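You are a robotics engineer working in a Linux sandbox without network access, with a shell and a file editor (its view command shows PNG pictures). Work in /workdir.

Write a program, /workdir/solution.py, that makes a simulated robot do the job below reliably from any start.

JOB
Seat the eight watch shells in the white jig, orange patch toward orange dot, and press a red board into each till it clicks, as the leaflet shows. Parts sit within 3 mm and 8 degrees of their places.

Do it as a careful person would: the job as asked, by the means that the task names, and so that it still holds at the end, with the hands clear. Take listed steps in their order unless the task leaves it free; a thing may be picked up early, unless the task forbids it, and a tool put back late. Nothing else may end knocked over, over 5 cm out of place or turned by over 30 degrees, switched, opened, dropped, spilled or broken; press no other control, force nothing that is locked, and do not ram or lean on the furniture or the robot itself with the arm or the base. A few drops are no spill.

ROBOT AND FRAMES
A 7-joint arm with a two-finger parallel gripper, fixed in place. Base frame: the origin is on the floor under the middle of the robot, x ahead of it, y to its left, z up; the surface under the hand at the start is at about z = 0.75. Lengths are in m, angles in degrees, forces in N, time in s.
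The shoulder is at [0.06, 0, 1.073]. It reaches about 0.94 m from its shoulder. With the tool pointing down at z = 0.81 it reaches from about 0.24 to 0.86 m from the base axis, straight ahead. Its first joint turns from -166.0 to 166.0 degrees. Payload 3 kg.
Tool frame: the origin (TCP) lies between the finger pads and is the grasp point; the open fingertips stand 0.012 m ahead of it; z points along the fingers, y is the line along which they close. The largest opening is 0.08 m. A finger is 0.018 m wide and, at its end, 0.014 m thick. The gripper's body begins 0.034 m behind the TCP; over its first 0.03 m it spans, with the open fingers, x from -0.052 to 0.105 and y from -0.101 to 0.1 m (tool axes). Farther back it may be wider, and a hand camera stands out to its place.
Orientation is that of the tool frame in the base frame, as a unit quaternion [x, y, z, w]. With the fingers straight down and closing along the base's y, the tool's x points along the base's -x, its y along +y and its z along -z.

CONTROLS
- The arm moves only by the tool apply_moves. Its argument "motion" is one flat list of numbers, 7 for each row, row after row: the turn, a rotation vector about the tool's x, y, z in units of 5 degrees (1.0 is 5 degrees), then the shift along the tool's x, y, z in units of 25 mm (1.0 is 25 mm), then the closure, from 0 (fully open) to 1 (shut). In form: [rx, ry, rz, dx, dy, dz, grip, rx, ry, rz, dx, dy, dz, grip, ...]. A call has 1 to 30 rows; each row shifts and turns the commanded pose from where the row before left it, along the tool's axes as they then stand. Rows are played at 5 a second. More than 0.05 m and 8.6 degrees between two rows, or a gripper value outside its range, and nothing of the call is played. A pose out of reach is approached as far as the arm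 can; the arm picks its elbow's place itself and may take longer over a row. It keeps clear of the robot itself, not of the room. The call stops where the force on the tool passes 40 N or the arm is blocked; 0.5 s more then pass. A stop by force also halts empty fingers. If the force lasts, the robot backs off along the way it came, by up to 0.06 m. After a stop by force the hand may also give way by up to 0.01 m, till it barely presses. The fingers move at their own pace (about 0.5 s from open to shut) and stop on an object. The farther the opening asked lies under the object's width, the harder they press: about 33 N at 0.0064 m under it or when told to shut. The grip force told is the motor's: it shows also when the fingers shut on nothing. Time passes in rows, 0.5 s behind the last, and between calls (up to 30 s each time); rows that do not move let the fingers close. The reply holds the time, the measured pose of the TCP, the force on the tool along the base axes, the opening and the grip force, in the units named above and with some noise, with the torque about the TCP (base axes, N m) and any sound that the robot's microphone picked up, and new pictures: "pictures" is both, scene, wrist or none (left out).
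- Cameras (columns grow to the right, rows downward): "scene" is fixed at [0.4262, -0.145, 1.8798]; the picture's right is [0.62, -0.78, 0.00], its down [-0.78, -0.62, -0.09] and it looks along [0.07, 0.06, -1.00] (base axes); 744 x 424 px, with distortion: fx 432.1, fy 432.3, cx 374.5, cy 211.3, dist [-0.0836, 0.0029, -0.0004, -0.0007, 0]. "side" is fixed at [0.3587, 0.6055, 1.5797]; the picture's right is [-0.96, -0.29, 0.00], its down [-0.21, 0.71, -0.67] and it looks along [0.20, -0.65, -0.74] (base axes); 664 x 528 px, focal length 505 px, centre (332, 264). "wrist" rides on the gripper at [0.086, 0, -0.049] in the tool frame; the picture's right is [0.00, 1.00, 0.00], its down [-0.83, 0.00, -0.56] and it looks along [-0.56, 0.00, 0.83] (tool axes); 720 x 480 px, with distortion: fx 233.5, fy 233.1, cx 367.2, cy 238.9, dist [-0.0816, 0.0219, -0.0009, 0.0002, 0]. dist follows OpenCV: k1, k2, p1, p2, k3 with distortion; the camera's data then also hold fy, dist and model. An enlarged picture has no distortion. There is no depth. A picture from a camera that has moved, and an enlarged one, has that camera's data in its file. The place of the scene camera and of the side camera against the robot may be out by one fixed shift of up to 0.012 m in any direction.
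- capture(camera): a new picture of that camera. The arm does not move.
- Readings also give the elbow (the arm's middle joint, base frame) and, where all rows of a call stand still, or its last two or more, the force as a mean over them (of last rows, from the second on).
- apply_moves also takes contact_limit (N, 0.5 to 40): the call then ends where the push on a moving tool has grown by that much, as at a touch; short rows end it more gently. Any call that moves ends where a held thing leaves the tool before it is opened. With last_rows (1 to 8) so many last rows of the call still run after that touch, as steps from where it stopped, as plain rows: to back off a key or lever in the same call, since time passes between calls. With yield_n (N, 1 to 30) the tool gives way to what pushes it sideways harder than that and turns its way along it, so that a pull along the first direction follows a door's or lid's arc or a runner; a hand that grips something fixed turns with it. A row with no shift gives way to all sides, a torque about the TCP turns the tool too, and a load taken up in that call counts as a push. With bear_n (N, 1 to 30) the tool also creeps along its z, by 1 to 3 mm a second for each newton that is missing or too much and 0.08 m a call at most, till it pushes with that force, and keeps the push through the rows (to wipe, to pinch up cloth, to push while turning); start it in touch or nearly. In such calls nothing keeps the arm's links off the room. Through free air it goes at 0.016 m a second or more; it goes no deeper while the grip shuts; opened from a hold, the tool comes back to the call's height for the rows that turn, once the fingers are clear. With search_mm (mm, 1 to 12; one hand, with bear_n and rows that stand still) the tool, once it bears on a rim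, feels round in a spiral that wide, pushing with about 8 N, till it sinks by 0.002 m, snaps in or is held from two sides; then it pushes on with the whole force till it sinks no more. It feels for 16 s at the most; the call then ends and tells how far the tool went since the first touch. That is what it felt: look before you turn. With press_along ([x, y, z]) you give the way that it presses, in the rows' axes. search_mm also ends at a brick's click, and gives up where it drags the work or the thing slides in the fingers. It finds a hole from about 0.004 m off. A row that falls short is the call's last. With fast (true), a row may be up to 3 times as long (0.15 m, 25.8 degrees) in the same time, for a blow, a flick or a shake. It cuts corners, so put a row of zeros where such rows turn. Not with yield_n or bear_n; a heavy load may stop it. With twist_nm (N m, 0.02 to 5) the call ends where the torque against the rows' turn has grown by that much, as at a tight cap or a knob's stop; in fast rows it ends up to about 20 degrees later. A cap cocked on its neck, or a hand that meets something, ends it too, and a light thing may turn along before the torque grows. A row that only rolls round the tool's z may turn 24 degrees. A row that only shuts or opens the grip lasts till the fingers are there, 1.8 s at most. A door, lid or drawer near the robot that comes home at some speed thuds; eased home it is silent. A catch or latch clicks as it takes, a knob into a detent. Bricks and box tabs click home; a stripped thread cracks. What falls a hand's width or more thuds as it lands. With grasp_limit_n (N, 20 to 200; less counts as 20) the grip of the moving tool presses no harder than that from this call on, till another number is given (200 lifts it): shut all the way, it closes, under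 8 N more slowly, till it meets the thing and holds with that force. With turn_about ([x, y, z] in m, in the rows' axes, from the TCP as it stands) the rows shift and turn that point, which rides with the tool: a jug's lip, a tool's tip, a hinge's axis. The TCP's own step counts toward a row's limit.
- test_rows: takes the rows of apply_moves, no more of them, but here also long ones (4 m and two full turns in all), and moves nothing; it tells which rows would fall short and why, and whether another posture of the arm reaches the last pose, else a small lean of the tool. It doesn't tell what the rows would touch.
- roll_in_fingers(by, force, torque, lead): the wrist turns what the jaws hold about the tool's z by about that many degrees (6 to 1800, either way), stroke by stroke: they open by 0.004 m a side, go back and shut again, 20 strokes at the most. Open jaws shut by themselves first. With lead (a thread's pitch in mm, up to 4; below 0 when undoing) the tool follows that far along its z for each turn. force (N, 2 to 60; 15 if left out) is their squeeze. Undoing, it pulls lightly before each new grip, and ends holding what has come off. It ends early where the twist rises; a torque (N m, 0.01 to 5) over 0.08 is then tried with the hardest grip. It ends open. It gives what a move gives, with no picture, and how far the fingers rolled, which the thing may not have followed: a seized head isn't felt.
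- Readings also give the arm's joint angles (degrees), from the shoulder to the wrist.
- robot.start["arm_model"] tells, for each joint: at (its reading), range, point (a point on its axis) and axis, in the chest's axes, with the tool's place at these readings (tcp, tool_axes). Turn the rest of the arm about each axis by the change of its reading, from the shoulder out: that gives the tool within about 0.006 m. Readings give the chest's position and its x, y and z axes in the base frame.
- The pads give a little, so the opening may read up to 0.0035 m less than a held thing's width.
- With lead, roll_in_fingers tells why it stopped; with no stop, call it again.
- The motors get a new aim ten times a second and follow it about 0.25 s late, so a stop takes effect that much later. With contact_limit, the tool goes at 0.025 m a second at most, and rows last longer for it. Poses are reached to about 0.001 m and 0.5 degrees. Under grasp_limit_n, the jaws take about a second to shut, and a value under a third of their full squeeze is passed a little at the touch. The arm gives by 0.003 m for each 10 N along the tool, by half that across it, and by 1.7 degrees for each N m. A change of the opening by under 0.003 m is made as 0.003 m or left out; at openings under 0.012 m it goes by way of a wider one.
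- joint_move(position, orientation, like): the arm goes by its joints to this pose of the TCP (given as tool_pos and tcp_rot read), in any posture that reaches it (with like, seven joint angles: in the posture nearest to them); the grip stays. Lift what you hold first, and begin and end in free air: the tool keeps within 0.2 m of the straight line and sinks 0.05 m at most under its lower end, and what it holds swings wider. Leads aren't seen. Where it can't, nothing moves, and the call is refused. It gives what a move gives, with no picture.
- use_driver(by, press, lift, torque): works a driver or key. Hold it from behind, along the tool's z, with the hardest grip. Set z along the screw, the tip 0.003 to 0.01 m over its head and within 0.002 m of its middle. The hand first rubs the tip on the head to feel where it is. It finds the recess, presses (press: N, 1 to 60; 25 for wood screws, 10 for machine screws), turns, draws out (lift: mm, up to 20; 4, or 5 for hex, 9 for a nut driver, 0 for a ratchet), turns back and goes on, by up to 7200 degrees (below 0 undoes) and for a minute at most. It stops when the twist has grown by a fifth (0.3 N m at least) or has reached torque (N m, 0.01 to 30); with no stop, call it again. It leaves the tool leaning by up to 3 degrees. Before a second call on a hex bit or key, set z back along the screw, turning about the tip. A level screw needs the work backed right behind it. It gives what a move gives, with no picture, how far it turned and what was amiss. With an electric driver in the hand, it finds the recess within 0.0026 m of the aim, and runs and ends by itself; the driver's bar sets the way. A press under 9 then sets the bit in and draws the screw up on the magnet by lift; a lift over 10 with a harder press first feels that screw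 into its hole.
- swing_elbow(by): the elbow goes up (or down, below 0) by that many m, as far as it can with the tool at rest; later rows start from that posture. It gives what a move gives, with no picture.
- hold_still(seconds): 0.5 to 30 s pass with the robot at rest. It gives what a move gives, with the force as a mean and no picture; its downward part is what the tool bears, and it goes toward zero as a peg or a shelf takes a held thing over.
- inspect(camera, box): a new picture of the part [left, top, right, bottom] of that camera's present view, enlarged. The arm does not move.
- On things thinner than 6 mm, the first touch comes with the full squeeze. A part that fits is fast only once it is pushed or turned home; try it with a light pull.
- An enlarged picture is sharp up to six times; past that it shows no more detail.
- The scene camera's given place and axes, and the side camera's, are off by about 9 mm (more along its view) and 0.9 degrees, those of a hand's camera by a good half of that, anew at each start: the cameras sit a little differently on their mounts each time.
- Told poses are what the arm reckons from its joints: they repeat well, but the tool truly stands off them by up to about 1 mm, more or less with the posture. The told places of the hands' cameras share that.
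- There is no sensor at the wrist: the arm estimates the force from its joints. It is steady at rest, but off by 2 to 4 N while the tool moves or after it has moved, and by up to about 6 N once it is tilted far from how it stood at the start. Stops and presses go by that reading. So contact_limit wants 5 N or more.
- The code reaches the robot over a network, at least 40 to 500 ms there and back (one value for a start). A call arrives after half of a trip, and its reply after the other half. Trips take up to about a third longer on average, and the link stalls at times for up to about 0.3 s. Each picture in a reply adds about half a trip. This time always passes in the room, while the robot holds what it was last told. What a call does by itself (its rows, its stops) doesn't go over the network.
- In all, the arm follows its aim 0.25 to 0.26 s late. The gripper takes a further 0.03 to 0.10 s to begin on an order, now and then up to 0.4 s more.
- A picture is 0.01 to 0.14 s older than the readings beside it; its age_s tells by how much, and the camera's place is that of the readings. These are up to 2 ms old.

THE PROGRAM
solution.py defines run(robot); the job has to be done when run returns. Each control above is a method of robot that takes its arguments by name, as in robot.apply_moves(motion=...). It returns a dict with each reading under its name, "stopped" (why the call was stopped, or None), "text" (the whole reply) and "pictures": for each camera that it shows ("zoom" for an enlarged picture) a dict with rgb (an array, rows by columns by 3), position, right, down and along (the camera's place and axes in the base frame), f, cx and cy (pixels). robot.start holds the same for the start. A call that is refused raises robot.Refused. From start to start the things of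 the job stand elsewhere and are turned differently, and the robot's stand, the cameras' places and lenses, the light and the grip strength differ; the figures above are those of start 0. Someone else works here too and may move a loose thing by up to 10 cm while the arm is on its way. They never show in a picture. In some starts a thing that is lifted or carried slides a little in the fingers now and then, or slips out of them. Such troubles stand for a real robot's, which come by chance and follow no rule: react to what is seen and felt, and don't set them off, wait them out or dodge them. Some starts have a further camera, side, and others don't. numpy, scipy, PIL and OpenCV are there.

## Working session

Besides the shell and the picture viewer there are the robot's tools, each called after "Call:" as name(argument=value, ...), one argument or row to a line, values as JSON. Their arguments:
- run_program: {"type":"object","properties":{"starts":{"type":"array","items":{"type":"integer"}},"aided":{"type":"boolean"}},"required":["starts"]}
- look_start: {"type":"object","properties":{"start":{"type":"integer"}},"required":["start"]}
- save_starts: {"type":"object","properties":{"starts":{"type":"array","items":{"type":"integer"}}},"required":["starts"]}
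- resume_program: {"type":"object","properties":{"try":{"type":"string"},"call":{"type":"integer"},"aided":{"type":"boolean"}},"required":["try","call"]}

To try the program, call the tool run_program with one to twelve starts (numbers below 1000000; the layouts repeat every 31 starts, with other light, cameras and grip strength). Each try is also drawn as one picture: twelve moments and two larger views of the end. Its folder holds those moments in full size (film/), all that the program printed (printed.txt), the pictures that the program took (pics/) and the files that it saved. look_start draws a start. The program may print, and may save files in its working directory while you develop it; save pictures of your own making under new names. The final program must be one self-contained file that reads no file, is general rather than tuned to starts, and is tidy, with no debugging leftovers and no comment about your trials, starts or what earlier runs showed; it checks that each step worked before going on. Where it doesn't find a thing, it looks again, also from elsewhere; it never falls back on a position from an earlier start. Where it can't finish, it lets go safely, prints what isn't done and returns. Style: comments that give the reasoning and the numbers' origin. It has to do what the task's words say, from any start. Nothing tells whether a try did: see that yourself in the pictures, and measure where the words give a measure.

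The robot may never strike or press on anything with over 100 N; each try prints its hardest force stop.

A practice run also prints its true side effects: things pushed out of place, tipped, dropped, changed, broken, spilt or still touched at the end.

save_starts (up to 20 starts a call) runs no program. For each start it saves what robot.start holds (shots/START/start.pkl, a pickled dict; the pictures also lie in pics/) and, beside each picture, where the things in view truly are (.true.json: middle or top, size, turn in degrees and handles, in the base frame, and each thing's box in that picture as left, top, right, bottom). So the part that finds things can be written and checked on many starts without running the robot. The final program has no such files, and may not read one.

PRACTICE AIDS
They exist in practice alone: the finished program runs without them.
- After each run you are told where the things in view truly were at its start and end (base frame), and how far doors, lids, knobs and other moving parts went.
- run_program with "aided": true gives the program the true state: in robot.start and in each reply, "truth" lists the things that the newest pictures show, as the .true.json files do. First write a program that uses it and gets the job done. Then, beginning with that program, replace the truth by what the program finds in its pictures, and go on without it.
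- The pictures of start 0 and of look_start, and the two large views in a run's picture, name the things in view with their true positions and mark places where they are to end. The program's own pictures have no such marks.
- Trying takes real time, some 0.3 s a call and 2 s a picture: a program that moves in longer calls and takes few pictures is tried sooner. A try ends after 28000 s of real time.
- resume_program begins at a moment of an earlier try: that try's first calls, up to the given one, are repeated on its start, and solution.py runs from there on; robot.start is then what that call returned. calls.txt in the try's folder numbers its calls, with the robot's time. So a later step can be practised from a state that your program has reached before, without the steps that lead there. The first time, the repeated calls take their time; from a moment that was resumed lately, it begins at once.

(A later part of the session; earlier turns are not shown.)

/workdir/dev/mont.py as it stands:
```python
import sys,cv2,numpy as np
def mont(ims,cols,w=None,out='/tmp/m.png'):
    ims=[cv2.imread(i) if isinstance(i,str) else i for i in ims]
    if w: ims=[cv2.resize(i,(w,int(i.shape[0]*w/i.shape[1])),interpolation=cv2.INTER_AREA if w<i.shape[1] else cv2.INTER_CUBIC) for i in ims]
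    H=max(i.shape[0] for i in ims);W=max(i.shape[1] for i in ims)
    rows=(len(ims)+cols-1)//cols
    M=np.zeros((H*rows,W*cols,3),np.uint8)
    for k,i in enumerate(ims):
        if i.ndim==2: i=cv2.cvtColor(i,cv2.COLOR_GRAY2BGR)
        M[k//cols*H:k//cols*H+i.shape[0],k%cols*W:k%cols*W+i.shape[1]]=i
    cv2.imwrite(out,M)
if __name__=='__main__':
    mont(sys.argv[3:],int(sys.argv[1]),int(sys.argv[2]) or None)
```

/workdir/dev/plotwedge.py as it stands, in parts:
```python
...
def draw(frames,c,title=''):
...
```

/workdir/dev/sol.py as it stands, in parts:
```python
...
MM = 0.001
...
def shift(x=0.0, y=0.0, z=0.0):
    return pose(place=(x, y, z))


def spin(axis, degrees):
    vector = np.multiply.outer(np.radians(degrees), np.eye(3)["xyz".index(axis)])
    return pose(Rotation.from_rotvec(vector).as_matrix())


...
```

```bash
cd /workdir && cat dev/t12.py | head -120; echo ------; cat dev/t6.py; echo -----; cat dev/debug.py; echo ----; cat dev/t11.py
```

```text
# ---- practice: how do parts land?
def _run(robot):
    rng = np.random.default_rng(int(abs(robot.start['tool_pos'][0]) * 1e4))
    job = Job(robot); arm = job.arm
    job.find_jig(); job.survey()
    for _ in range(len(job.in_the_way())):
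        job.pick(job.in_the_way()); job.check_load(); job.set_aside()
    names = {SHELL: 'bare watch shell', BOARD: 'red watch board'}
    odd = 0
    for n in range(34):
        kind = SHELL if n % 4 == 3 else BOARD
        try:
            far = sorted(job.loose(kind), key=lambda p: -norm(p.place - job.jig[:3, 3]) + 0.15 * rng.random())
            far = [p for p in far if job.best_grip(p)[1] < 150 and not (kind is BOARD and ways_out(inv(job.jig) @ p.pose))]
            if not far: continue
            part = far[0]; src = part.place.copy()
            job.pick([part]); job.check_load()
            nest = int(rng.integers(8))
            if norm(src - job.jig[:3, 3]) < 0.16:
                goal = job.jig @ shift((0.3 if kind is BOARD else -0.3) + rng.uniform(-.05, .05), rng.uniform(-0.1, 0.03), 0.05) @ inv(job.load.pose)
            else:
                goal = shift(z=0.055) @ job.jig @ NESTS[nest] @ inv(job.load.pose)
            if not np.isfinite(strain(goal)):
                job.set_aside(); continue
            rows = []
            arm.run_through = lambda corners, step=0.035: rows.extend(row for a, b in zip([arm.aim, *corners], corners) for row in line(a, b, step))
            re = arm.raise_elbow; arm.raise_elbow = lambda: None
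            job.travel(goal); del arm.run_through; del arm.raise_elbow
            k = int(rng.integers(3, len(rows) - 1)); rows = rows[:k + 4]
            if len(rows) > 28:
                arm.follow(rows[:-20]); k -= len(rows) - 20; rows = rows[-20:]
            motion = []
            for i, (a, b) in enumerate(zip([arm.aim] + rows, rows)):
                step = inv(a) @ b
                motion += [*Rotation.from_matrix(step[:3, :3]).as_rotvec(degrees=True) / 5, *step[:3, 3] / 0.025, 1 if i < k else 1 - (arm.opening + 0.012) / 0.08]
            arm.closure = motion[-1]
            arm.reading = robot.apply_moves(motion=[float(v) for v in motion]); arm.aim = arm.tool
            drop = (rows[min(k, len(rows) - 1)] @ job.load.pose)[:3, 3]; job.load = None
            job.rise(0.03)
            job.travel(handy(shift(*drop[:2], 0.75 + 0.2) @ levelled(arm.tool @ DOWN) @ shift(*-(levelled(arm.tool @ DOWN) @ np.eye(4))[:3, 3] * 0) @ DOWN) if False else handy(pose((levelled(arm.tool @ DOWN) @ DOWN)[:3, :3], (*drop[:2], 0.95))))
            r = robot.capture(camera='wrist'); truth = r['truth']; truth = truth['things'] if isinstance(truth, dict) else truth
            known = [p.place for p in job.parts if p.kind is kind] + getattr(job, 'odd', [])
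            new = [t for t in truth if t['name'] == names[kind] and all(norm(np.array(t['centre'])[:2] - p[:2]) > 0.016 for p in known)]
            if not new: print('@@ DROP', kind.name, 'unseen'); job.survey(); continue
            t = min(new, key=lambda t: norm(np.array(t['centre']) - drop)); c = np.array(t['centre'])
            print('@@ DROP', kind.name, 'h %.0f' % ((drop[2] - 0.75) * 1000), 'tilt', t['tilt'], 'moved %.0f' % (norm((c - drop)[:2]) * 1000), 'at', ((inv(job.jig) @ (*c, 1))[:3] * 1000).round(), 'foot', t['foot_top_z'])
            if t['tilt'] > 40:
                odd += 1; job.odd = getattr(job, 'odd', []) + [c]; views = []
                arm.open(0.08)
                for yaw in (0, 90, 180, 270):
                    tool = shift(*c[:2], 0.756) @ spin('z', yaw + heading(c - SHOULDER)) @ DOWN @ shift(0, 0, -0.12)
                    if np.isfinite(strain(tool)) and np.isfinite(job.terrain.crowding(carry(tool, job.hand()), job.heights())):
                        job.travel(tool); v = arm.close_up(c, 0.04); d = dict(v.__dict__); d['rgb'] = cv2.imencode('.png', np.uint8(v.rgb))[1]; d['fingers'] = np.packbits(v.fingers > 0.5); views.append(d)
                _pk.dump(dict(truth=t, views=views), open('odd%d.pkl' % odd, 'wb'))
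            else:
                f = job.look_at(kind, np.r_[c[:2], t['foot_top_z'][0] + 0.005])
                if f is None: print('@@ NOT FOUND'); job.odd = getattr(job, 'odd', []) + [c]
                else: job.note(kind, f).nest = None
        except (Trouble, robot.Refused) as e:
            print('Trouble', e); job.free_hand(); job.survey()
------
_wo = ways_out
def ways_out(L, c):
    r = _wo(L, c)
    if r: print('@@', _t(), 'WEDGED', _p(L), 'n', (L[:2,2]*57).round(1), [[(f.round().tolist(), t.round().tolist(), round(l*1000)) for f, t, l in w] for w in r[:2]])
    return r
_ea = Arm.ease
def _ease(s, f, t, l):
    a, n = s.tool, _N[0]; _ea(s, f, t, l); R = _J[0].jig[:3, :3]
    print('@@', _t(), 'ease', (f @ R).round(), (t @ R).round(), 'calls', _N[0] - n, 'went', ((s.tool - a)[:3, 3] @ R / MM).round(1), 'turn %.0f' % apart(a, s.tool)[1], 'w %.1f' % (s.opening / MM), 'grip', s.reading['gripper_force'])
Arm.ease = _ease
_wrap(Job, 'slide', lambda r, s, b: '@@ SLID %s -> %s' % (_p(b.pose), _p(r.pose)))
-----


# ======== practice-only logging ========
import time as _time, traceback as _tb, pickle as _pk
np.set_printoptions(suppress=True, linewidth=200)
_J = []
_calls = open('readings.txt', 'w')
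_pr, _log, _TR = print, open('log.txt', 'w'), []
def print(*a):
    _pr(*a, file=_log, flush=True)
    if str(a[0]).startswith(('Trouble', 'While')): _TR.append(a); _pr('      ^^^^ at #%d' % _N[0], file=_log)
    if str(a[0]).startswith(('Not done', 'All eight', 'real')): _pr(*a)
def _t(): return '%6.1f' % _J[0].arm.reading['time_s'] if _J else ''
def _p(T): return 'None' if T is None else '%s yaw %.1f tilt %.1f' % ((T[:3,3]*1000).round(1), heading(T[:3,0]), tilt(T))
_N = [0]
def _wrap(cls, name, after=None, before=None):
    f = getattr(cls, name) if isinstance(cls, type) else cls[name]
    def g(*a, **k):
        if before: print(_t(), '#%d' % _N[0], name, '>', before(*a, **k))
        r = f(*a, **k)
        if after:
            s = after(r, *a, **k)
            if s is not None: print(_t(), '#%d' % _N[0], '  ', name, s)
        return r
    if isinstance(cls, type): setattr(cls, name, g)
    else: cls[name] = g
_S = [0]
_rf = refine
def refine(*a, **k):
    r = _rf(*a, **k); _S[0] = max(_S[0], r[0]); return r
def _share():
    s = _S[0]; _S[0] = 0; return 'share %.2f' % s
_wrap(Job, '__init__', lambda r, s, robot: _J.append(s))
_wrap(Job, 'fill', before=lambda s, k, n: '======== %s %d' % (k.name, n))
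_wrap(Job, 'look_at', lambda r, s, k, p, **kw: '%s near %s: %s %s' % (k.name, p.round(3), _p(r), _share()))
_wrap(Job, 'look_again', lambda r, s, k, g, *a: '%s: %s %s | vs guess %s' % (k.name, _p(r), _share(), '' if r is None else _p(inv(g) @ r)))
_wrap(Job, 'pick', lambda r, s, *a: 'held %s w %.1f joints %s' % (_p(inv(s.load.pose) @ DOWN), s.arm.opening*1000, s.arm.reading['joint angles']))
_wrap(Job, 'set_aside', lambda r, s, *a: _p(r.pose), before=lambda s, *a: 'ASIDE')
_wrap(Job, 'find_seat', lambda r, s, k, n: 'vs nest ' + _p(inv(s.jig @ NESTS[n]) @ r) + str(s.arm.reading['joint angles']))
_wrap(Job, 'note', lambda r, s, k, f: None if r is None or r.nest is None else 'IN NEST %d %s %s' % (r.nest, k.name, _p(inv(s.jig @ NESTS[r.nest]) @ f)))
def _sv(r, s):
    h = s.heights(); cv2.imwrite('map%d.png' % s.surveys, np.uint8(np.clip((h - s.terrain.table) * 7000 + 30, 0, 255))[::-1])
    _pk.dump(dict(jig=s.jig, corr=s.arm.correction, offsets=s.arm.offsets, heights=cv2.imencode('.png', np.uint16(s.terrain.heights*10000))[1], parts=[(p.kind.name, p.pose, p.nest) for p in s.parts]), open('survey%d.pkl' % s.surveys, 'wb'))
    return 'SURVEY blue %s leaflet %s parts %s' % ([_p(b) for b in s.terrain.blue], None if s.terrain.leaflet is None else s.terrain.leaflet[:2].round(3).tolist(), Counter(p.kind.name for p in s.parts))
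_wrap(Job, 'survey', _sv)
_wrap(Arm, 'feel', lambda r, s, g, *a, **k: 'left %s F %s %s' % (((s.tool[:3,3]-g[:3,3])*1000).round(1), s.reading['ft_force'], s.reading['stopped'] or ''))
def _fo(r, s, poses, pressing=False, **k):
    R = s.reading
    if R['stopped'] or R.get('heard'): return 'stopped=%s heard=%s F %s at %s j %s' % (R['stopped'], R.get('heard'), R['ft_force'], R['tool_pos'], R['joint angles'])
_wrap(Arm, 'follow', _fo)
_wrap(globals(), 'spot_jig', lambda r, v: _p(r))
def _cal(r, arm, views, readings, jig):
    off=r[1]; r=(r[0],r[2])
    out = 'corr %s %s jig %s' % (Rotation.from_matrix(r[0][:3,:3]).as_rotvec(degrees=True).round(2), (r[0][:3,3]*1000).round(2), _p(r[1])) + ' offsets %s' % off.round(2)
    for v in views:
        d = measure_dots(v, r[1]); m = dot_misses(v, r[1], d).reshape(-1, 2)
        out += '\n      %d dots' % len(d) + ('' if not d else ' mean %s sd %s' % (m.mean(0).round(2), m.std(0).round(2)))
    return out
_wrap(globals(), 'calibrate', _cal)
class _R:
    def __init__(s, r): s.r = r; s.start = r.start; s.Refused = r.Refused
    def __getattr__(s, n):
        def f(**k):
            r = getattr(s.r, n)(**k); _N[0] += 1
            _pr(_N[0], n, len(k.get('motion', [])) // 7, *[r.get(q) for q in ('tool_pos', 'tcp_rot', 'ft_force', 'gripper_width', 'gripper_force', 'joint angles', 'stopped')], file=_calls, flush=True)
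            return r
        return f
_run = run
def run(robot):
    t = _time.time(); c = _time.process_time()
    _run(_R(robot)); print('real', round(_time.time() - t), 'cpu', round(_time.process_time() - c), 'troubles', len(_TR))
----
_fah = Job.fits_as_held
def _fits(s, nest, slack=0):
    r = _fah(s, nest, slack)
    if not r:
        kind = s.load.kind
        tool = NESTS[nest] @ shift(z=kind.seat_z) @ inv(s.load.pose)
        print('@@', _t(), 'NOFIT nest', nest, kind.name, 'slack', slack, 'axis %.1f tilt %.1f cam %.1f' % (abs(angle(tool[:3, 1], np.array(kind.grips[0][0])) - 90), tilt(tool), angle(tool[:3, 0], UP)),
              'strain', strain(s.jig @ tool).round(), np.round(posture(s.jig @ tool), 2))
    return r
Job.fits_as_held = _fits
_fol = Arm.follow
def _follow(s, poses, *a, **k):
    r = _fol(s, poses, *a, **k)
    if 'out of reach' in s.reading['text']: print('@@', _t(), '#%d' % _N[0], 'REACH goal', _p(poses[-1] @ DOWN), np.round(posture(poses[-1]), 3), [l for l in s.reading['text'].split('\n') if 'reach' in l or 'joint' in l])
    return r
Arm.follow = _follow
```

```bash
cd /workdir && ls runs | grep -E "start(12|43|74|105|136|167|198|229|353)$"; ls runs/060_start446/pics | head -60 | tr '\n' ' '; sed -n 60,130p runs/060_start446/calls.txt | tr '\n' ';'; for f in t7 t7p t8 t9 t10 t13 t14; do echo "== $f"; head -8 dev/$f.py; done
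```

```text
010_start12
011_start12
013_start12
014_start12
015_start12
016_start12
017_start12
018_start12
020_start105
020_start12
020_start136
020_start43
020_start74
022_start105
022_start12
022_start136
022_start167
022_start198
022_start229
022_start43
022_start74
023_start12
023_start136
023_start198
023_start43
024_start12
024_start136
024_start74
025_start12
027_start12
041_start353
000_scene.json 000_scene.png 000_side.json 000_side.png 000_wrist.json 000_wrist.png 001_scene.json 001_scene.png 003_wrist.json 003_wrist.png 007_wrist.json 007_wrist.png 009_wrist.json 009_wrist.png 012_wrist.json 012_wrist.png 014_wrist.json 014_wrist.png 017_wrist.json 017_wrist.png 019_wrist.json 019_wrist.png 022_wrist.json 022_wrist.png 025_wrist.json 025_wrist.png 028_wrist.json 028_wrist.png 032_wrist.json 032_wrist.png 034_wrist.json 034_wrist.png 038_wrist.json 038_wrist.png 042_zoom.json 042_zoom.png 044_zoom.json 044_zoom.png 047_zoom.json 047_zoom.png 049_zoom.json 049_zoom.png 052_zoom.json 052_zoom.png 054_zoom.json 054_zoom.png 058_zoom.json 058_zoom.png 060_zoom.json 060_zoom.png 063_zoom.json 063_zoom.png 065_zoom.json 065_zoom.png 068_zoom.json 068_zoom.png 070_zoom.json 070_zoom.png 072_zoom.json 072_zoom.png 60 111.1 s apply_moves;61 111.2 s inspect;62 113.8 s apply_moves;63 114.0 s inspect;64 116.5 s apply_moves;65 116.7 s inspect;66 119.9 s apply_moves;67 125.6 s apply_moves;68 126.7 s apply_moves;69 126.8 s inspect;70 128.2 s apply_moves;71 130.3 s apply_moves;72 131.8 s apply_moves;73 134.7 s apply_moves;74 136.4 s apply_moves;75 137.7 s apply_moves;76 139.4 s apply_moves;77 141.0 s apply_moves;78 142.7 s apply_moves;79 144.3 s apply_moves;80 146.0 s apply_moves;81 147.7 s apply_moves;82 149.3 s apply_moves;83 151.0 s apply_moves;84 152.7 s apply_moves;85 154.3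 s apply_moves;86 156.0 s apply_moves;87 157.6 s apply_moves;88 159.3 s apply_moves;89 160.9 s apply_moves;90 162.6 s apply_moves;91 164.2 s apply_moves;92 165.9 s apply_moves;93 167.6 s apply_moves;94 169.3 s apply_moves;95 170.9 s apply_moves;96 172.6 s apply_moves;97 174.3 s apply_moves;98 176.0 s apply_moves;99 177.3 s apply_moves;100 179.0 s apply_moves;101 180.6 s apply_moves;102 180.8 s inspect;103 182.2 s apply_moves;104 184.7 s apply_moves;105 184.9 s inspect;106 186.3 s apply_moves;107 187.8 s apply_moves;108 190.6 s apply_moves;109 192.8 s apply_moves;110 194.1 s apply_moves;111 195.7 s apply_moves;112 197.4 s apply_moves;113 199.1 s apply_moves;114 200.7 s apply_moves;115 202.4 s apply_moves;116 204.1 s apply_moves;117 205.7 s apply_moves;118 207.4 s apply_moves;119 209.1 s apply_moves;120 210.7 s apply_moves;121 212.4 s apply_moves;122 214.1 s apply_moves;123 215.7 s apply_moves;124 217.4 s apply_moves;125 219.0 s apply_moves;126 220.7 s apply_moves;127 222.4 s apply_moves;128 224.0 s apply_moves;129 225.7 s apply_moves;130 227.3 s apply_moves;== t7
def work_loose(self):
    arm = self.arm; R = self.jig[:3, :3]
    def where(tag):
        ok = self.check_load(); L = inv(self.jig) @ arm.tool @ self.load.pose
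        print('@@', '%.0f' % arm.reading['time_s'], tag, _p(L), 'n', (L[:2,2]*57).round(1), 'motor', (carry(L, [(0.005,-0.022,0.003)])[0]*1000).round(1), 'F', (-np.array(arm.reading['ft_force']) @ R).round(0), 'w %.1f' % (arm.opening*1000), 'h', ((self.load.pose @ shift(*BOARD.grip_at))[[0,2],3]*1000).round(0), '' if ok else 'UNSEEN')
        if wedged(L) < -MM: raise StopIteration
        return L
    arm.open(0, force=200); print('@@ grip', arm.reading['gripper_force'])
== t7p
PLANS = [
 [((14,-27,0),(0,0,5),10,-85), ((24,-12,0),(0,0,7),4,-92)],
 [((14,-27,0),(0,0,5),10,-83), ((24,-12,0),(0,0,7),4,-92)],
 [((14,-27,0),(0,0,5),10,-81), ((24,-12,0),(0,0,7),4,-92)],
 None,
 [((18,-30,0),(0,0,5),10,-87), ((28,-12,0),(0,0,7),4,-92)],
]
== t8

def _run(robot):
    arm = Arm.__new__(Arm); arm.robot, arm.reading = robot, robot.start; arm.aim = arm.tool; arm.closure = 1; arm.clicked = False
    arm.first_picture = robot.capture(camera="wrist")["pictures"]["wrist"]; arm.mount = inv(arm.tool) @ View(arm.first_picture).told
    arm.correction = np.array([[0.9999337008171159, 0.0011753069109129836, 0.011454807892386372, 9.695840591175384e-05], [-0.001197504860839273, 0.9999974182099202, 0.0019312057378930842, -0.0029801966701312726], [-0.011452508559026851, -0.0019447948886617938, 0.9999325266339456, -0.00959138062142781], [0.0, 0.0, 0.0, 1.0]])
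    a = arm.tool; g = shift(0.624, 0.159, 0.7786) @ spin('z', -90)
    for i in range(1, 15):
        b = arm.tool
== t9
_sg = Terrain.sightings
def _few(s, v):
    S = _sg(s, v); out = []
    for kind in (SHELL, BOARD):
        out += sorted([(k, p) for k, p in S if k is kind and not np.all(abs(carry(inv(s.jig), [p])[0,:2]) < (0.19, 0.11))], key=lambda e: norm(e[1] - v.pose[:3, 3]))[:1]
    return out
Terrain.sightings = _few
def _run(robot):
== t10
# far boards: place, push outward, pick
_sg = Terrain.sightings
Terrain.sightings = lambda s, v: [(k, p) for k, p in _sg(s, v) if k is BOARD]
_wrap(Job, 'slide', lambda r, s, b: '@@ SLID %s -> %s' % (_p(b.pose), _p(r.pose)))
def _gr(r, s, part):
    L = inv(part.pose) @ s.arm.tool
    return '@@ GRASP w %.1f z %s x %s spare %s' % (s.arm.opening*1000, L[:3,2].round(2), L[:3,0].round(2), np.round(posture(s.arm.tool),3))
_wrap(Job, 'grasp', _gr)
== t13


# ---- practice: upset some parts, then do the job
def _truth(robot):
    t = robot.capture(camera='scene').get('truth') or []
    t = t['things'] if isinstance(t, dict) else t
    for x in t:
        if 'watch' in x['name'] and x.get('tilt', 0) > 36: print('@@ TRUTH', x['name'], x['centre'], x['yaw'], x['tilt'])
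== t14


# ---- practice: upset some parts, then do the job
def _truth(robot):
    t = robot.capture(camera='scene').get('truth') or []
    t = t['things'] if isinstance(t, dict) else t
    for x in t:
        if 'watch' in x['name'] and x.get('tilt', 0) > 36: print('@@ TRUTH', x['name'], x['centre'], x['yaw'], x['tilt'])
```

```bash
cd /workdir && ls runs/060_start446/pics | grep zoom.png | sort -n | head -30 | tr '\n' ' '; cat > /tmp/pw.py <<'E'
import sys; sys.path.insert(0,'/workdir/dev')
from plotwedge import *
F=lambda x,y,a: shift(x*MM,y*MM)@spin('z',a)
ims=[draw([F(69,-15,-79)],(0.07,-0.015))]
zs=sorted(glob.glob('runs/060_start446/pics/*_zoom.png'),key=lambda p:int(p.split('/')[-1].split('_')[0]))
ims+=[cv2.resize(cv2.imread(zs[i]),(900,600))[:,150:750] for i in (16,17,19,21,23)]
mont(ims,3,600)
E
python3 /tmp/pw.py
```

```text
042_zoom.png 044_zoom.png 047_zoom.png 049_zoom.png 052_zoom.png 054_zoom.png 058_zoom.png 060_zoom.png 063_zoom.png 065_zoom.png 068_zoom.png 070_zoom.png 072_zoom.png 075_zoom.png 077_zoom.png 080_zoom.png 085_zoom.png 124_zoom.png 127_zoom.png 166_zoom.png 169_zoom.png 193_zoom.png 196_zoom.png 268_zoom.png 271_zoom.png 352_zoom.png 355_zoom.png 388_zoom.png 391_zoom.png 412_zoom.png 
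```

View /tmp/m.png

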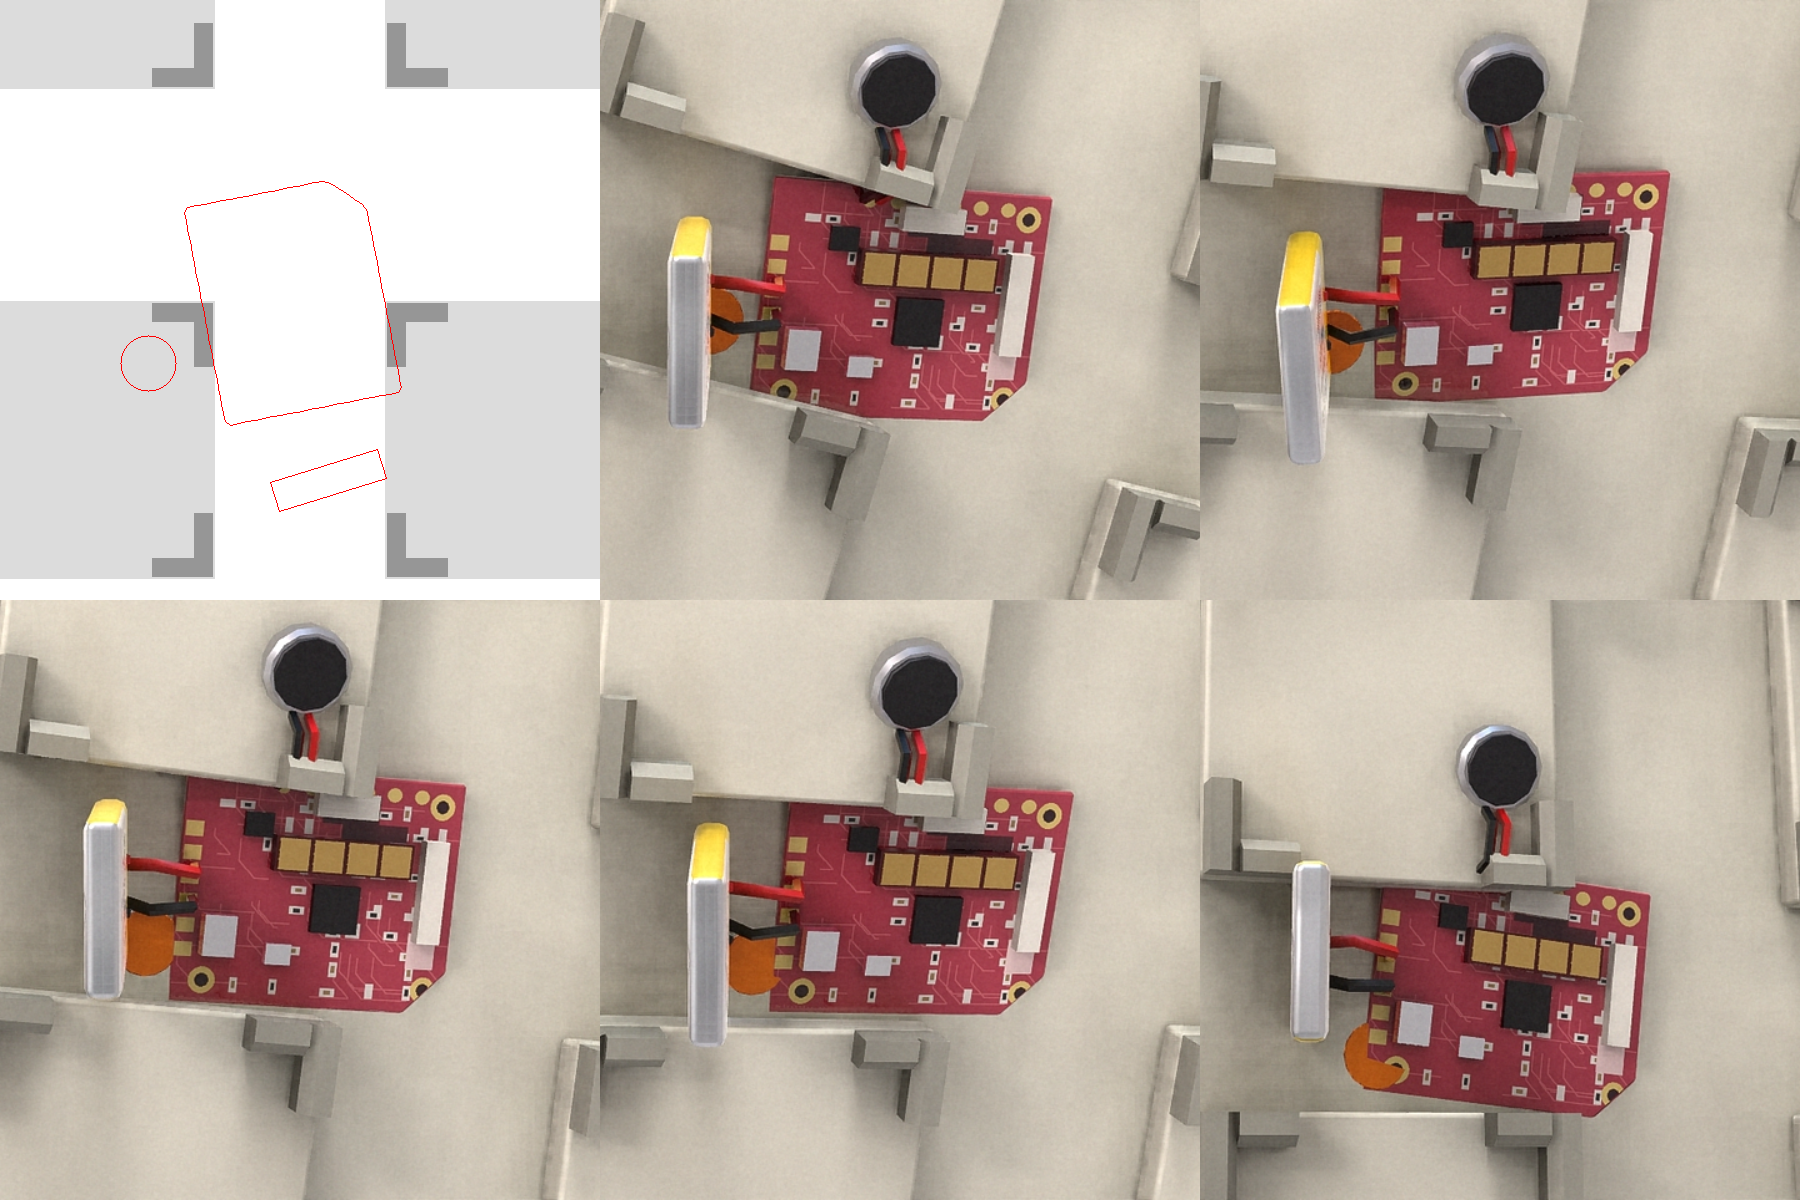

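```bash
cd /workdir && for d in runs/013_start12 runs/014_start12 runs/015_start12 runs/016_start12 runs/017_start12 runs/018_start12 runs/020_start*; do echo "== $d"; cat $d/printed.txt $d/log.txt 2>/dev/null | grep '@@' | cut -c1-170 | awk '{a[NR]=$0} END{s=int(NR/7)+1; for(i=1;i<=NR;i+=s) print a[i]; print a[NR]}'; done | head -120
```

```text
== runs/013_start12

== runs/014_start12
@@ 83.1 start [ 68.5 -15.5  -0.4] yaw -79.3 tilt 3.7 n [3.4 1.3] ['35,-35:1.9', '105,-35:1.8'] F [-1.  5.  2.] M [-0.13  0.03  0.12] w 2.7 17.6 
@@ 102.3   held [ 68.9 -15.5  -0.2] yaw -78.6 tilt 3.4 n [3.  1.5] ['35,-35:1.6', '105,-35:2.3'] F [10.  5. -0.] M [-0.11 -0.08  0.02] w 2.6 28.9 
@@ 120.2   held [ 68.4 -15.1  -0.6] yaw -78.0 tilt 3.6 n [3.3 1.4] ['35,-35:1.9', '105,-35:1.9'] F [20.  8. -1.] M [-0.11 -0.13 -0.04] w 2.6 29.2 
@@ 138.1   held [ 68.4 -14.9  -0.3] yaw -77.7 tilt 3.5 n [3.2 1.2] ['35,-35:1.8', '105,-35:2.0'] F [28.  6.  2.] M [-0.12 -0.25 -0.08] w 2.6 29.2 
@@ 154.2   held [ 68.2 -15.4  -0.7] yaw -79.5 tilt 3.3 n [3.1 0.9] ['35,-35:2.0', '105,-35:1.4'] F [2. 2. 6.] M [-0.12 -0.19  0.09] w 2.6 28.8 
@@ 169.0 lift 19 [ 68.6 -16.5  -0.1] yaw -79.6 tilt 3.2 n [2.9 1.4] ['35,-35:1.8', '105,-35:1.8'] F [ 1.  0. 20.] M [-0.12 -0.14  0.17] w 2.7 28.5 
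@@ 180.7 relaxed [ 68.8 -16.7  -0.4] yaw -79.9 tilt 3.2 n [2.9 1.2] ['35,-35:1.9', '105,-35:1.9'] F [-1.  1. -0.] M [-0.15 -0.15  0.17] w 2.7 29.2 
== runs/015_start12
@@ 79.1 start [ 68.5 -15.4  -0.4] yaw -79.0 tilt 3.3 n [3.  1.3] ['35,-35:2.0', '105,-35:1.8'] F [1. 4. 2.] M [-0.1  -0.1   0.07] w 2.9 18.6 
@@ 104.1 pull (0, -20, 0) [ 68.2 -15.1  -0.4] yaw -80.0 tilt 3.5 n [3.4 0.9] ['35,-35:2.1', '105,-35:1.3'] F [ -0. -17.   2.] M [-0.13 -0.12  0.31] w 2.7 28.3 
@@ 131.4 yawed [ 68.7 -17.7  -0.2] yaw -88.9 tilt 3.1 n [ 3.1 -0.4] ['35,-35:1.8', '105,-35:-0.3'] F [-1.  2.  0.] M [-0.15  0.02 -0.37] w 3.2 29.3 
@@ 153.3 pull (0, 20, 0) [ 68.5 -17.8  -0.4] yaw -89.5 tilt 3.2 n [ 3.1 -0.3] ['35,-35:2.1', '105,-35:-0.8'] F [ 1. 18.  0.] M [ 0.08 -0.16 -0.18] w 2.7 28.6 
@@ 195.5 roll [ 64.8 -19.6   1.2] yaw -91.1 tilt 12.6 n [12.4 -0.1] ['35,-35:5.6'] F [ 3.  0. 10.] M [-0.01  0.1   0.02] w 2.7 28.8 UNSEEN
@@ 224.0 pitch [ 60.7 -21.7   1.2] yaw -91.1 tilt 23.3 n [22.   4.9] ['35,-35:8.9'] F [ 1.  4. 11.] M [-0.05  0.01 -0.14] w 2.7 28.4 UNSEEN
== runs/016_start12

== runs/017_start12
@@ 80 [ 68.9 -14.6  -0.4] yaw -79.6 tilt 3.4 n [3.1 1.4] hooked 1.6 other 2.1 F [-0.  6. -3.] w 2.6 -> [0. 4.] -4 [0. 0.]
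@@ 90 [ 69.  -14.5  -0.6] yaw -81.7 tilt 3.4 n [3.3 0.8] hooked 1.3 other 1.8 F [ 1. 14. 11.] w 2.9 -> [0.5 3. ] -4 [0.5 0.9]
@@ 101 [ 68.5 -14.7  -0.3] yaw -82.2 tilt 3.5 n [3.3 0.8] hooked 1.8 other 1.2 F [11.  1. 10.] w 3.0 -> [1. 4.] -4 [0. 0.]
@@ 111 [ 68.9 -14.6  -0.5] yaw -82.6 tilt 3.0 n [ 3.  -0.2] hooked 1.5 other 1.4 F [ 3. 18.  9.] w 2.9 -> [0.5 4. ] -3 [0.5 0.8]
@@ 111 [ 68.9 -14.6  -0.5] yaw -82.6 tilt 3.0 n [ 3.  -0.2] hooked 1.5 other 1.4 F [ 3. 18.  9.] w 2.9 -> [0.5 4. ] -3 [0.5 0.8]
== runs/018_start12
@@ 77 [ 68.5 -15.1  -0. ] yaw -79.1 tilt 3.3 n [3.1 1. ] deep 1.8 F [1. 1. 2.] w 2.7 h [1.1 6.9] -> [1. 0.] -11 0
@@ 105 [ 68.6 -16.2   0. ] yaw -83.4 tilt 2.9 n [ 2.8 -0.3] deep 1.9 F [17.  0.  1.] w 3.0 h [1.3 6.7] -> [1. 0.] -7 0
@@ 132 [ 68.7 -16.3  -0.3] yaw -86.3 tilt 3.0 n [ 2.9 -0.6] deep 1.8 F [17.  0.  0.] w 2.7 h [1.4 6.9] -> [1. 0.] -4 0
@@ 159 [ 68.6 -17.8  -0.5] yaw -91.6 tilt 3.0 n [ 2.9 -0.4] deep 2.3 F [10. -1.  8.] w 2.9 h [2.6 9.9] -> [1. 0.] 2 0
@@ 239 [ 68.8 -17.6   0. ] yaw -90.7 tilt 4.7 n [4.6 0.7] deep 1.9 F [11. -0.  8.] w 2.7 h [-3.4  8.4] -> [1. 0.] 1 0
@@ 327 [ 68.7 -17.7  -0.4] yaw -91.7 tilt 2.9 n [2.9 0.3] deep 2.3 F [11. -0.  9.] w 2.7 h [-1.5  9.7] -> [1. 0.] 2 0
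@@ 407 [ 68.6 -18.   -0.1] yaw -91.8 tilt 3.1 n [3.1 0.2] deep 2.4 F [11. -2.  8.] w 2.7 h [-2.4  9. ] -> [1. 0.] 2 0
@@ 422 [ 68.6 -17.7  -0.1] yaw -91.9 tilt 3.1 n [ 3. -0.] deep 2.4 F [11.  2. 10.] w 2.7 h [-3.2 10.9] -> [1. 0.] 2 0
== runs/020_start105
@@ grip 24.8
@@ 93 (20, 0, -22)(0, 0, 0) [ 68.9 -14.3  -0.4] yaw -78.7 tilt 3.5 n [3.3 1.1] motor [ 48.6 -23.4   3.9] F [ 18.   0. -19.] w 2.6 h [-1.  9.] 
@@ 109 (20, 0, -22)(0, 0, -4) [ 69.1 -14.1  -0.4] yaw -78.4 tilt 3.4 n [3.2 1.2] motor [ 48.8 -23.3   4. ] F [ 21.  -1. -22.] w 3.0 h [-1.  9.] 
@@ 125 (20, 0, -22)(0, 0, -4) [ 69.  -13.7  -0.4] yaw -78.7 tilt 3.4 n [3.2 1. ] motor [ 48.6 -22.8   3.9] F [ 21.   2. -22.] w 3.0 h [-1.  9.] 
@@ 141 (18, 0, 10)(0, 8, 0) [ 68.9 -13.8  -0.7] yaw -78.7 tilt 3.2 n [2.9 1.5] motor [ 48.5 -23.    3.6] F [17. -2. 10.] w 2.6 h [-0. 10.] 
@@ 149 (0, 0, 0)(0, 0, 0) [ 68.9 -14.3  -0.5] yaw -79.1 tilt 3.2 n [3.  1.2] motor [ 48.4 -23.2   3.8] F [3. 2. 2.] w 2.6 h [ 1. 11.] 
== runs/020_start12
@@ grip 29.0
@@ 86 (0, 12, 12)(-4, 0, 0) [ 69.  -14.8  -0.6] yaw -79.5 tilt 3.2 n [3.  0.9] motor [ 48.4 -23.7   3.6] F [-1. 11. 12.] w 3.0 h [1. 7.] 
@@ 103 (0, 18, 18)(-8, 0, 0) [ 68.6 -13.8  -0.4] yaw -79.1 tilt 3.2 n [3.  0.8] motor [ 48.1 -22.8   3.8] F [-1. 18. 18.] w 3.6 h [1. 8.] 
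@@ 121 (12, 18, 18)(-10, 0, 0) [ 68.5 -13.4  -0.4] yaw -78.0 tilt 3.1 n [2.9 1.3] motor [ 48.2 -22.8   3.8] F [12. 21. 16.] w 3.9 h [2. 8.] 
@@ 138 (0, 0, 0)(0, 0, 0) [ 68.1 -13.5  -0.2] yaw -77.4 tilt 3.2 n [3.1 0.8] motor [ 47.9 -23.2   4.1] F [0. 4. 6.] w 2.6 h [ 3. 10.] 
@@ 138 (0, 0, 0)(0, 0, 0) [ 68.1 -13.5  -0.2] yaw -77.4 tilt 3.2 n [3.1 0.8] motor [ 47.9 -23.2   4.1] F [0. 4. 6.] w 2.6 h [ 3. 10.] 
== runs/020_start136
@@ grip 42.0
@@ 99 (0, 32, 0)(0, 0, -5) [ 68.6 -14.   -0.7] yaw -80.9 tilt 3.1 n [3.  0.7] motor [ 47.9 -22.4   3.5] F [-1. 29. -2.] w 2.7 h [-3. 10.] 
@@ 116 (0, 32, 0)(0, 0, -5) [ 68.5 -13.8  -0.6] yaw -79.7 tilt 3.1 n [2.9 0.9] motor [ 48.  -22.6   3.6] F [ 0. 32.  0.] w 3.1 h [-2. 10.] 
@@ 134 (0, 32, 0)(0, 0, -5) [ 68.6 -13.8  -0.5] yaw -79.6 tilt 3.2 n [3.1 0.7] motor [ 48.1 -22.6   3.7] F [ 2. 33. -3.] w 3.0 h [-2. 10.] 
@@ 151 (-12, 28, 0)(0, 0, -5) [ 68.7 -14.4  -0.5] yaw -82.2 tilt 2.8 n [ 2.8 -0.5] motor [ 47.8 -22.4   3.4] F [-12.  28.  -0.] w 2.7 h [-2. 10.] 
@@ 168 (-12, 28, 0)(0, 0, -5) [ 68.6 -15.5  -0.5] yaw -85.1 tilt 3.1 n [ 3.  -0.4] motor [ 47.3 -22.4   3.6] F [-13.  28.   1.] w 2.7 h [-2. 10.] 
@@ 177 (0, 0, 0)(0, 0, 0) [ 68.8 -15.8  -0.5] yaw -85.0 tilt 3.2 n [ 3.2 -0.6] motor [ 47.5 -22.8   3.6] F [-2.  3.  1.] w 2.5 h [-2. 10.] 
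== runs/020_start43
@@ grip 26.8
@@ 86 (0, -30, 0)(0, 0, 0) [ 69.2 -15.9  -0.1] yaw -80.6 tilt 3.1 n [3.1 0.4] motor [ 48.5 -24.4   4.1] F [  0. -28.   2.] w 2.9 h [1. 7.] 
@@ 104 (0, -30, 0)(0, 0, 0) [ 69.7 -20.2  -0.5] yaw -83.9 tilt 3.1 n [ 3.  -0.4] motor [ 48.5 -27.5   3.6] F [  1. -27.  -0.] w 2.9 h [-0.  8.] 
@@ 122 (22, -10, 0)(0, 0, -4) [ 69.3 -23.6  -0.4] yaw -88.0 tilt 3.0 n [ 3. -0.] motor [ 47.6 -29.4   3.8] F [ 20. -12.  -1.] w 2.6 h [1. 8.] 
@@ 141 (22, -10, 0)(0, 0, -4) [ 69.8 -25.2  -0.5] yaw -89.0 tilt 2.9 n [ 2.9 -0.1] motor [ 48.  -30.6   3.6] F [22. -9.  0.] w 2.9 h [0. 8.] 
@@ 159 (18, 0, 10)(0, 8, 0) [ 69.6 -25.9  -0.5] yaw -88.5 tilt 3.2 n [3.1 0. ] motor [ 47.9 -31.5   3.7] F [18.  1. 10.] w 2.9 h [1. 9.] 
@@ 168 (0, 0, 0)(0, 0, 0) [ 69.2 -26.3  -0.3] yaw -88.8 tilt 2.8 n [2.8 0. ] motor [ 47.5 -31.8   3.7] F [3. 3. 1.] w 2.6 h [2. 9.] 
== runs/020_start74
@@ grip 31.3
@@ 97 (15, 0, 0)(0, 0, 5) [ 69.3 -14.3  -0.7] yaw -77.6 tilt 3.3 n [3.1 1.1] motor [ 49.  -23.8   3.6] F [13.  0.  0.] w 3.1 h [-1. 10.] 
@@ 114 (15, 0, 0)(0, 0, 5) [ 68.6 -14.3  -0.6] yaw -77.6 tilt 3.2 n [3.  1.1] motor [ 48.4 -23.8   3.7] F [14.  1. -0.] w 3.4 h [-0. 10.] 
@@ 132 (15, 20, 0)(0, 0, 3) [ 68.8 -13.4  -0.3] yaw -77.0 tilt 3.4 n [3.1 1.2] motor [ 48.7 -23.1   4. ] F [15. 17. -1.] w 2.8 h [-1.  9.] 
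@@ 149 (15, 20, 0)(0, 0, 3) [ 68.6 -12.   -0.9] yaw -75.8 tilt 3.3 n [3.1 1.1] motor [ 48.7 -22.2   3.4] F [14. 20.  1.] w 2.8 h [-1. 10.] 
@@ 167 (18, 0, 10)(0, 8, 0) [ 68.7 -13.3  -0.4] yaw -77.7 tilt 3.3 n [3.1 1.2] motor [ 48.5 -22.8   3.9] F [18. -0. 10.] w 2.5 h [ 0. 10.] 
@@ 176 (0, 0, 0)(0, 0, 0) [ 68.6 -13.8  -0.4] yaw -78.3 tilt 3.5 n [3.3 1. ] motor [ 48.3 -23.1   4. ] F [3. 2. 1.] w 2.5 h [ 1. 11.] 
```

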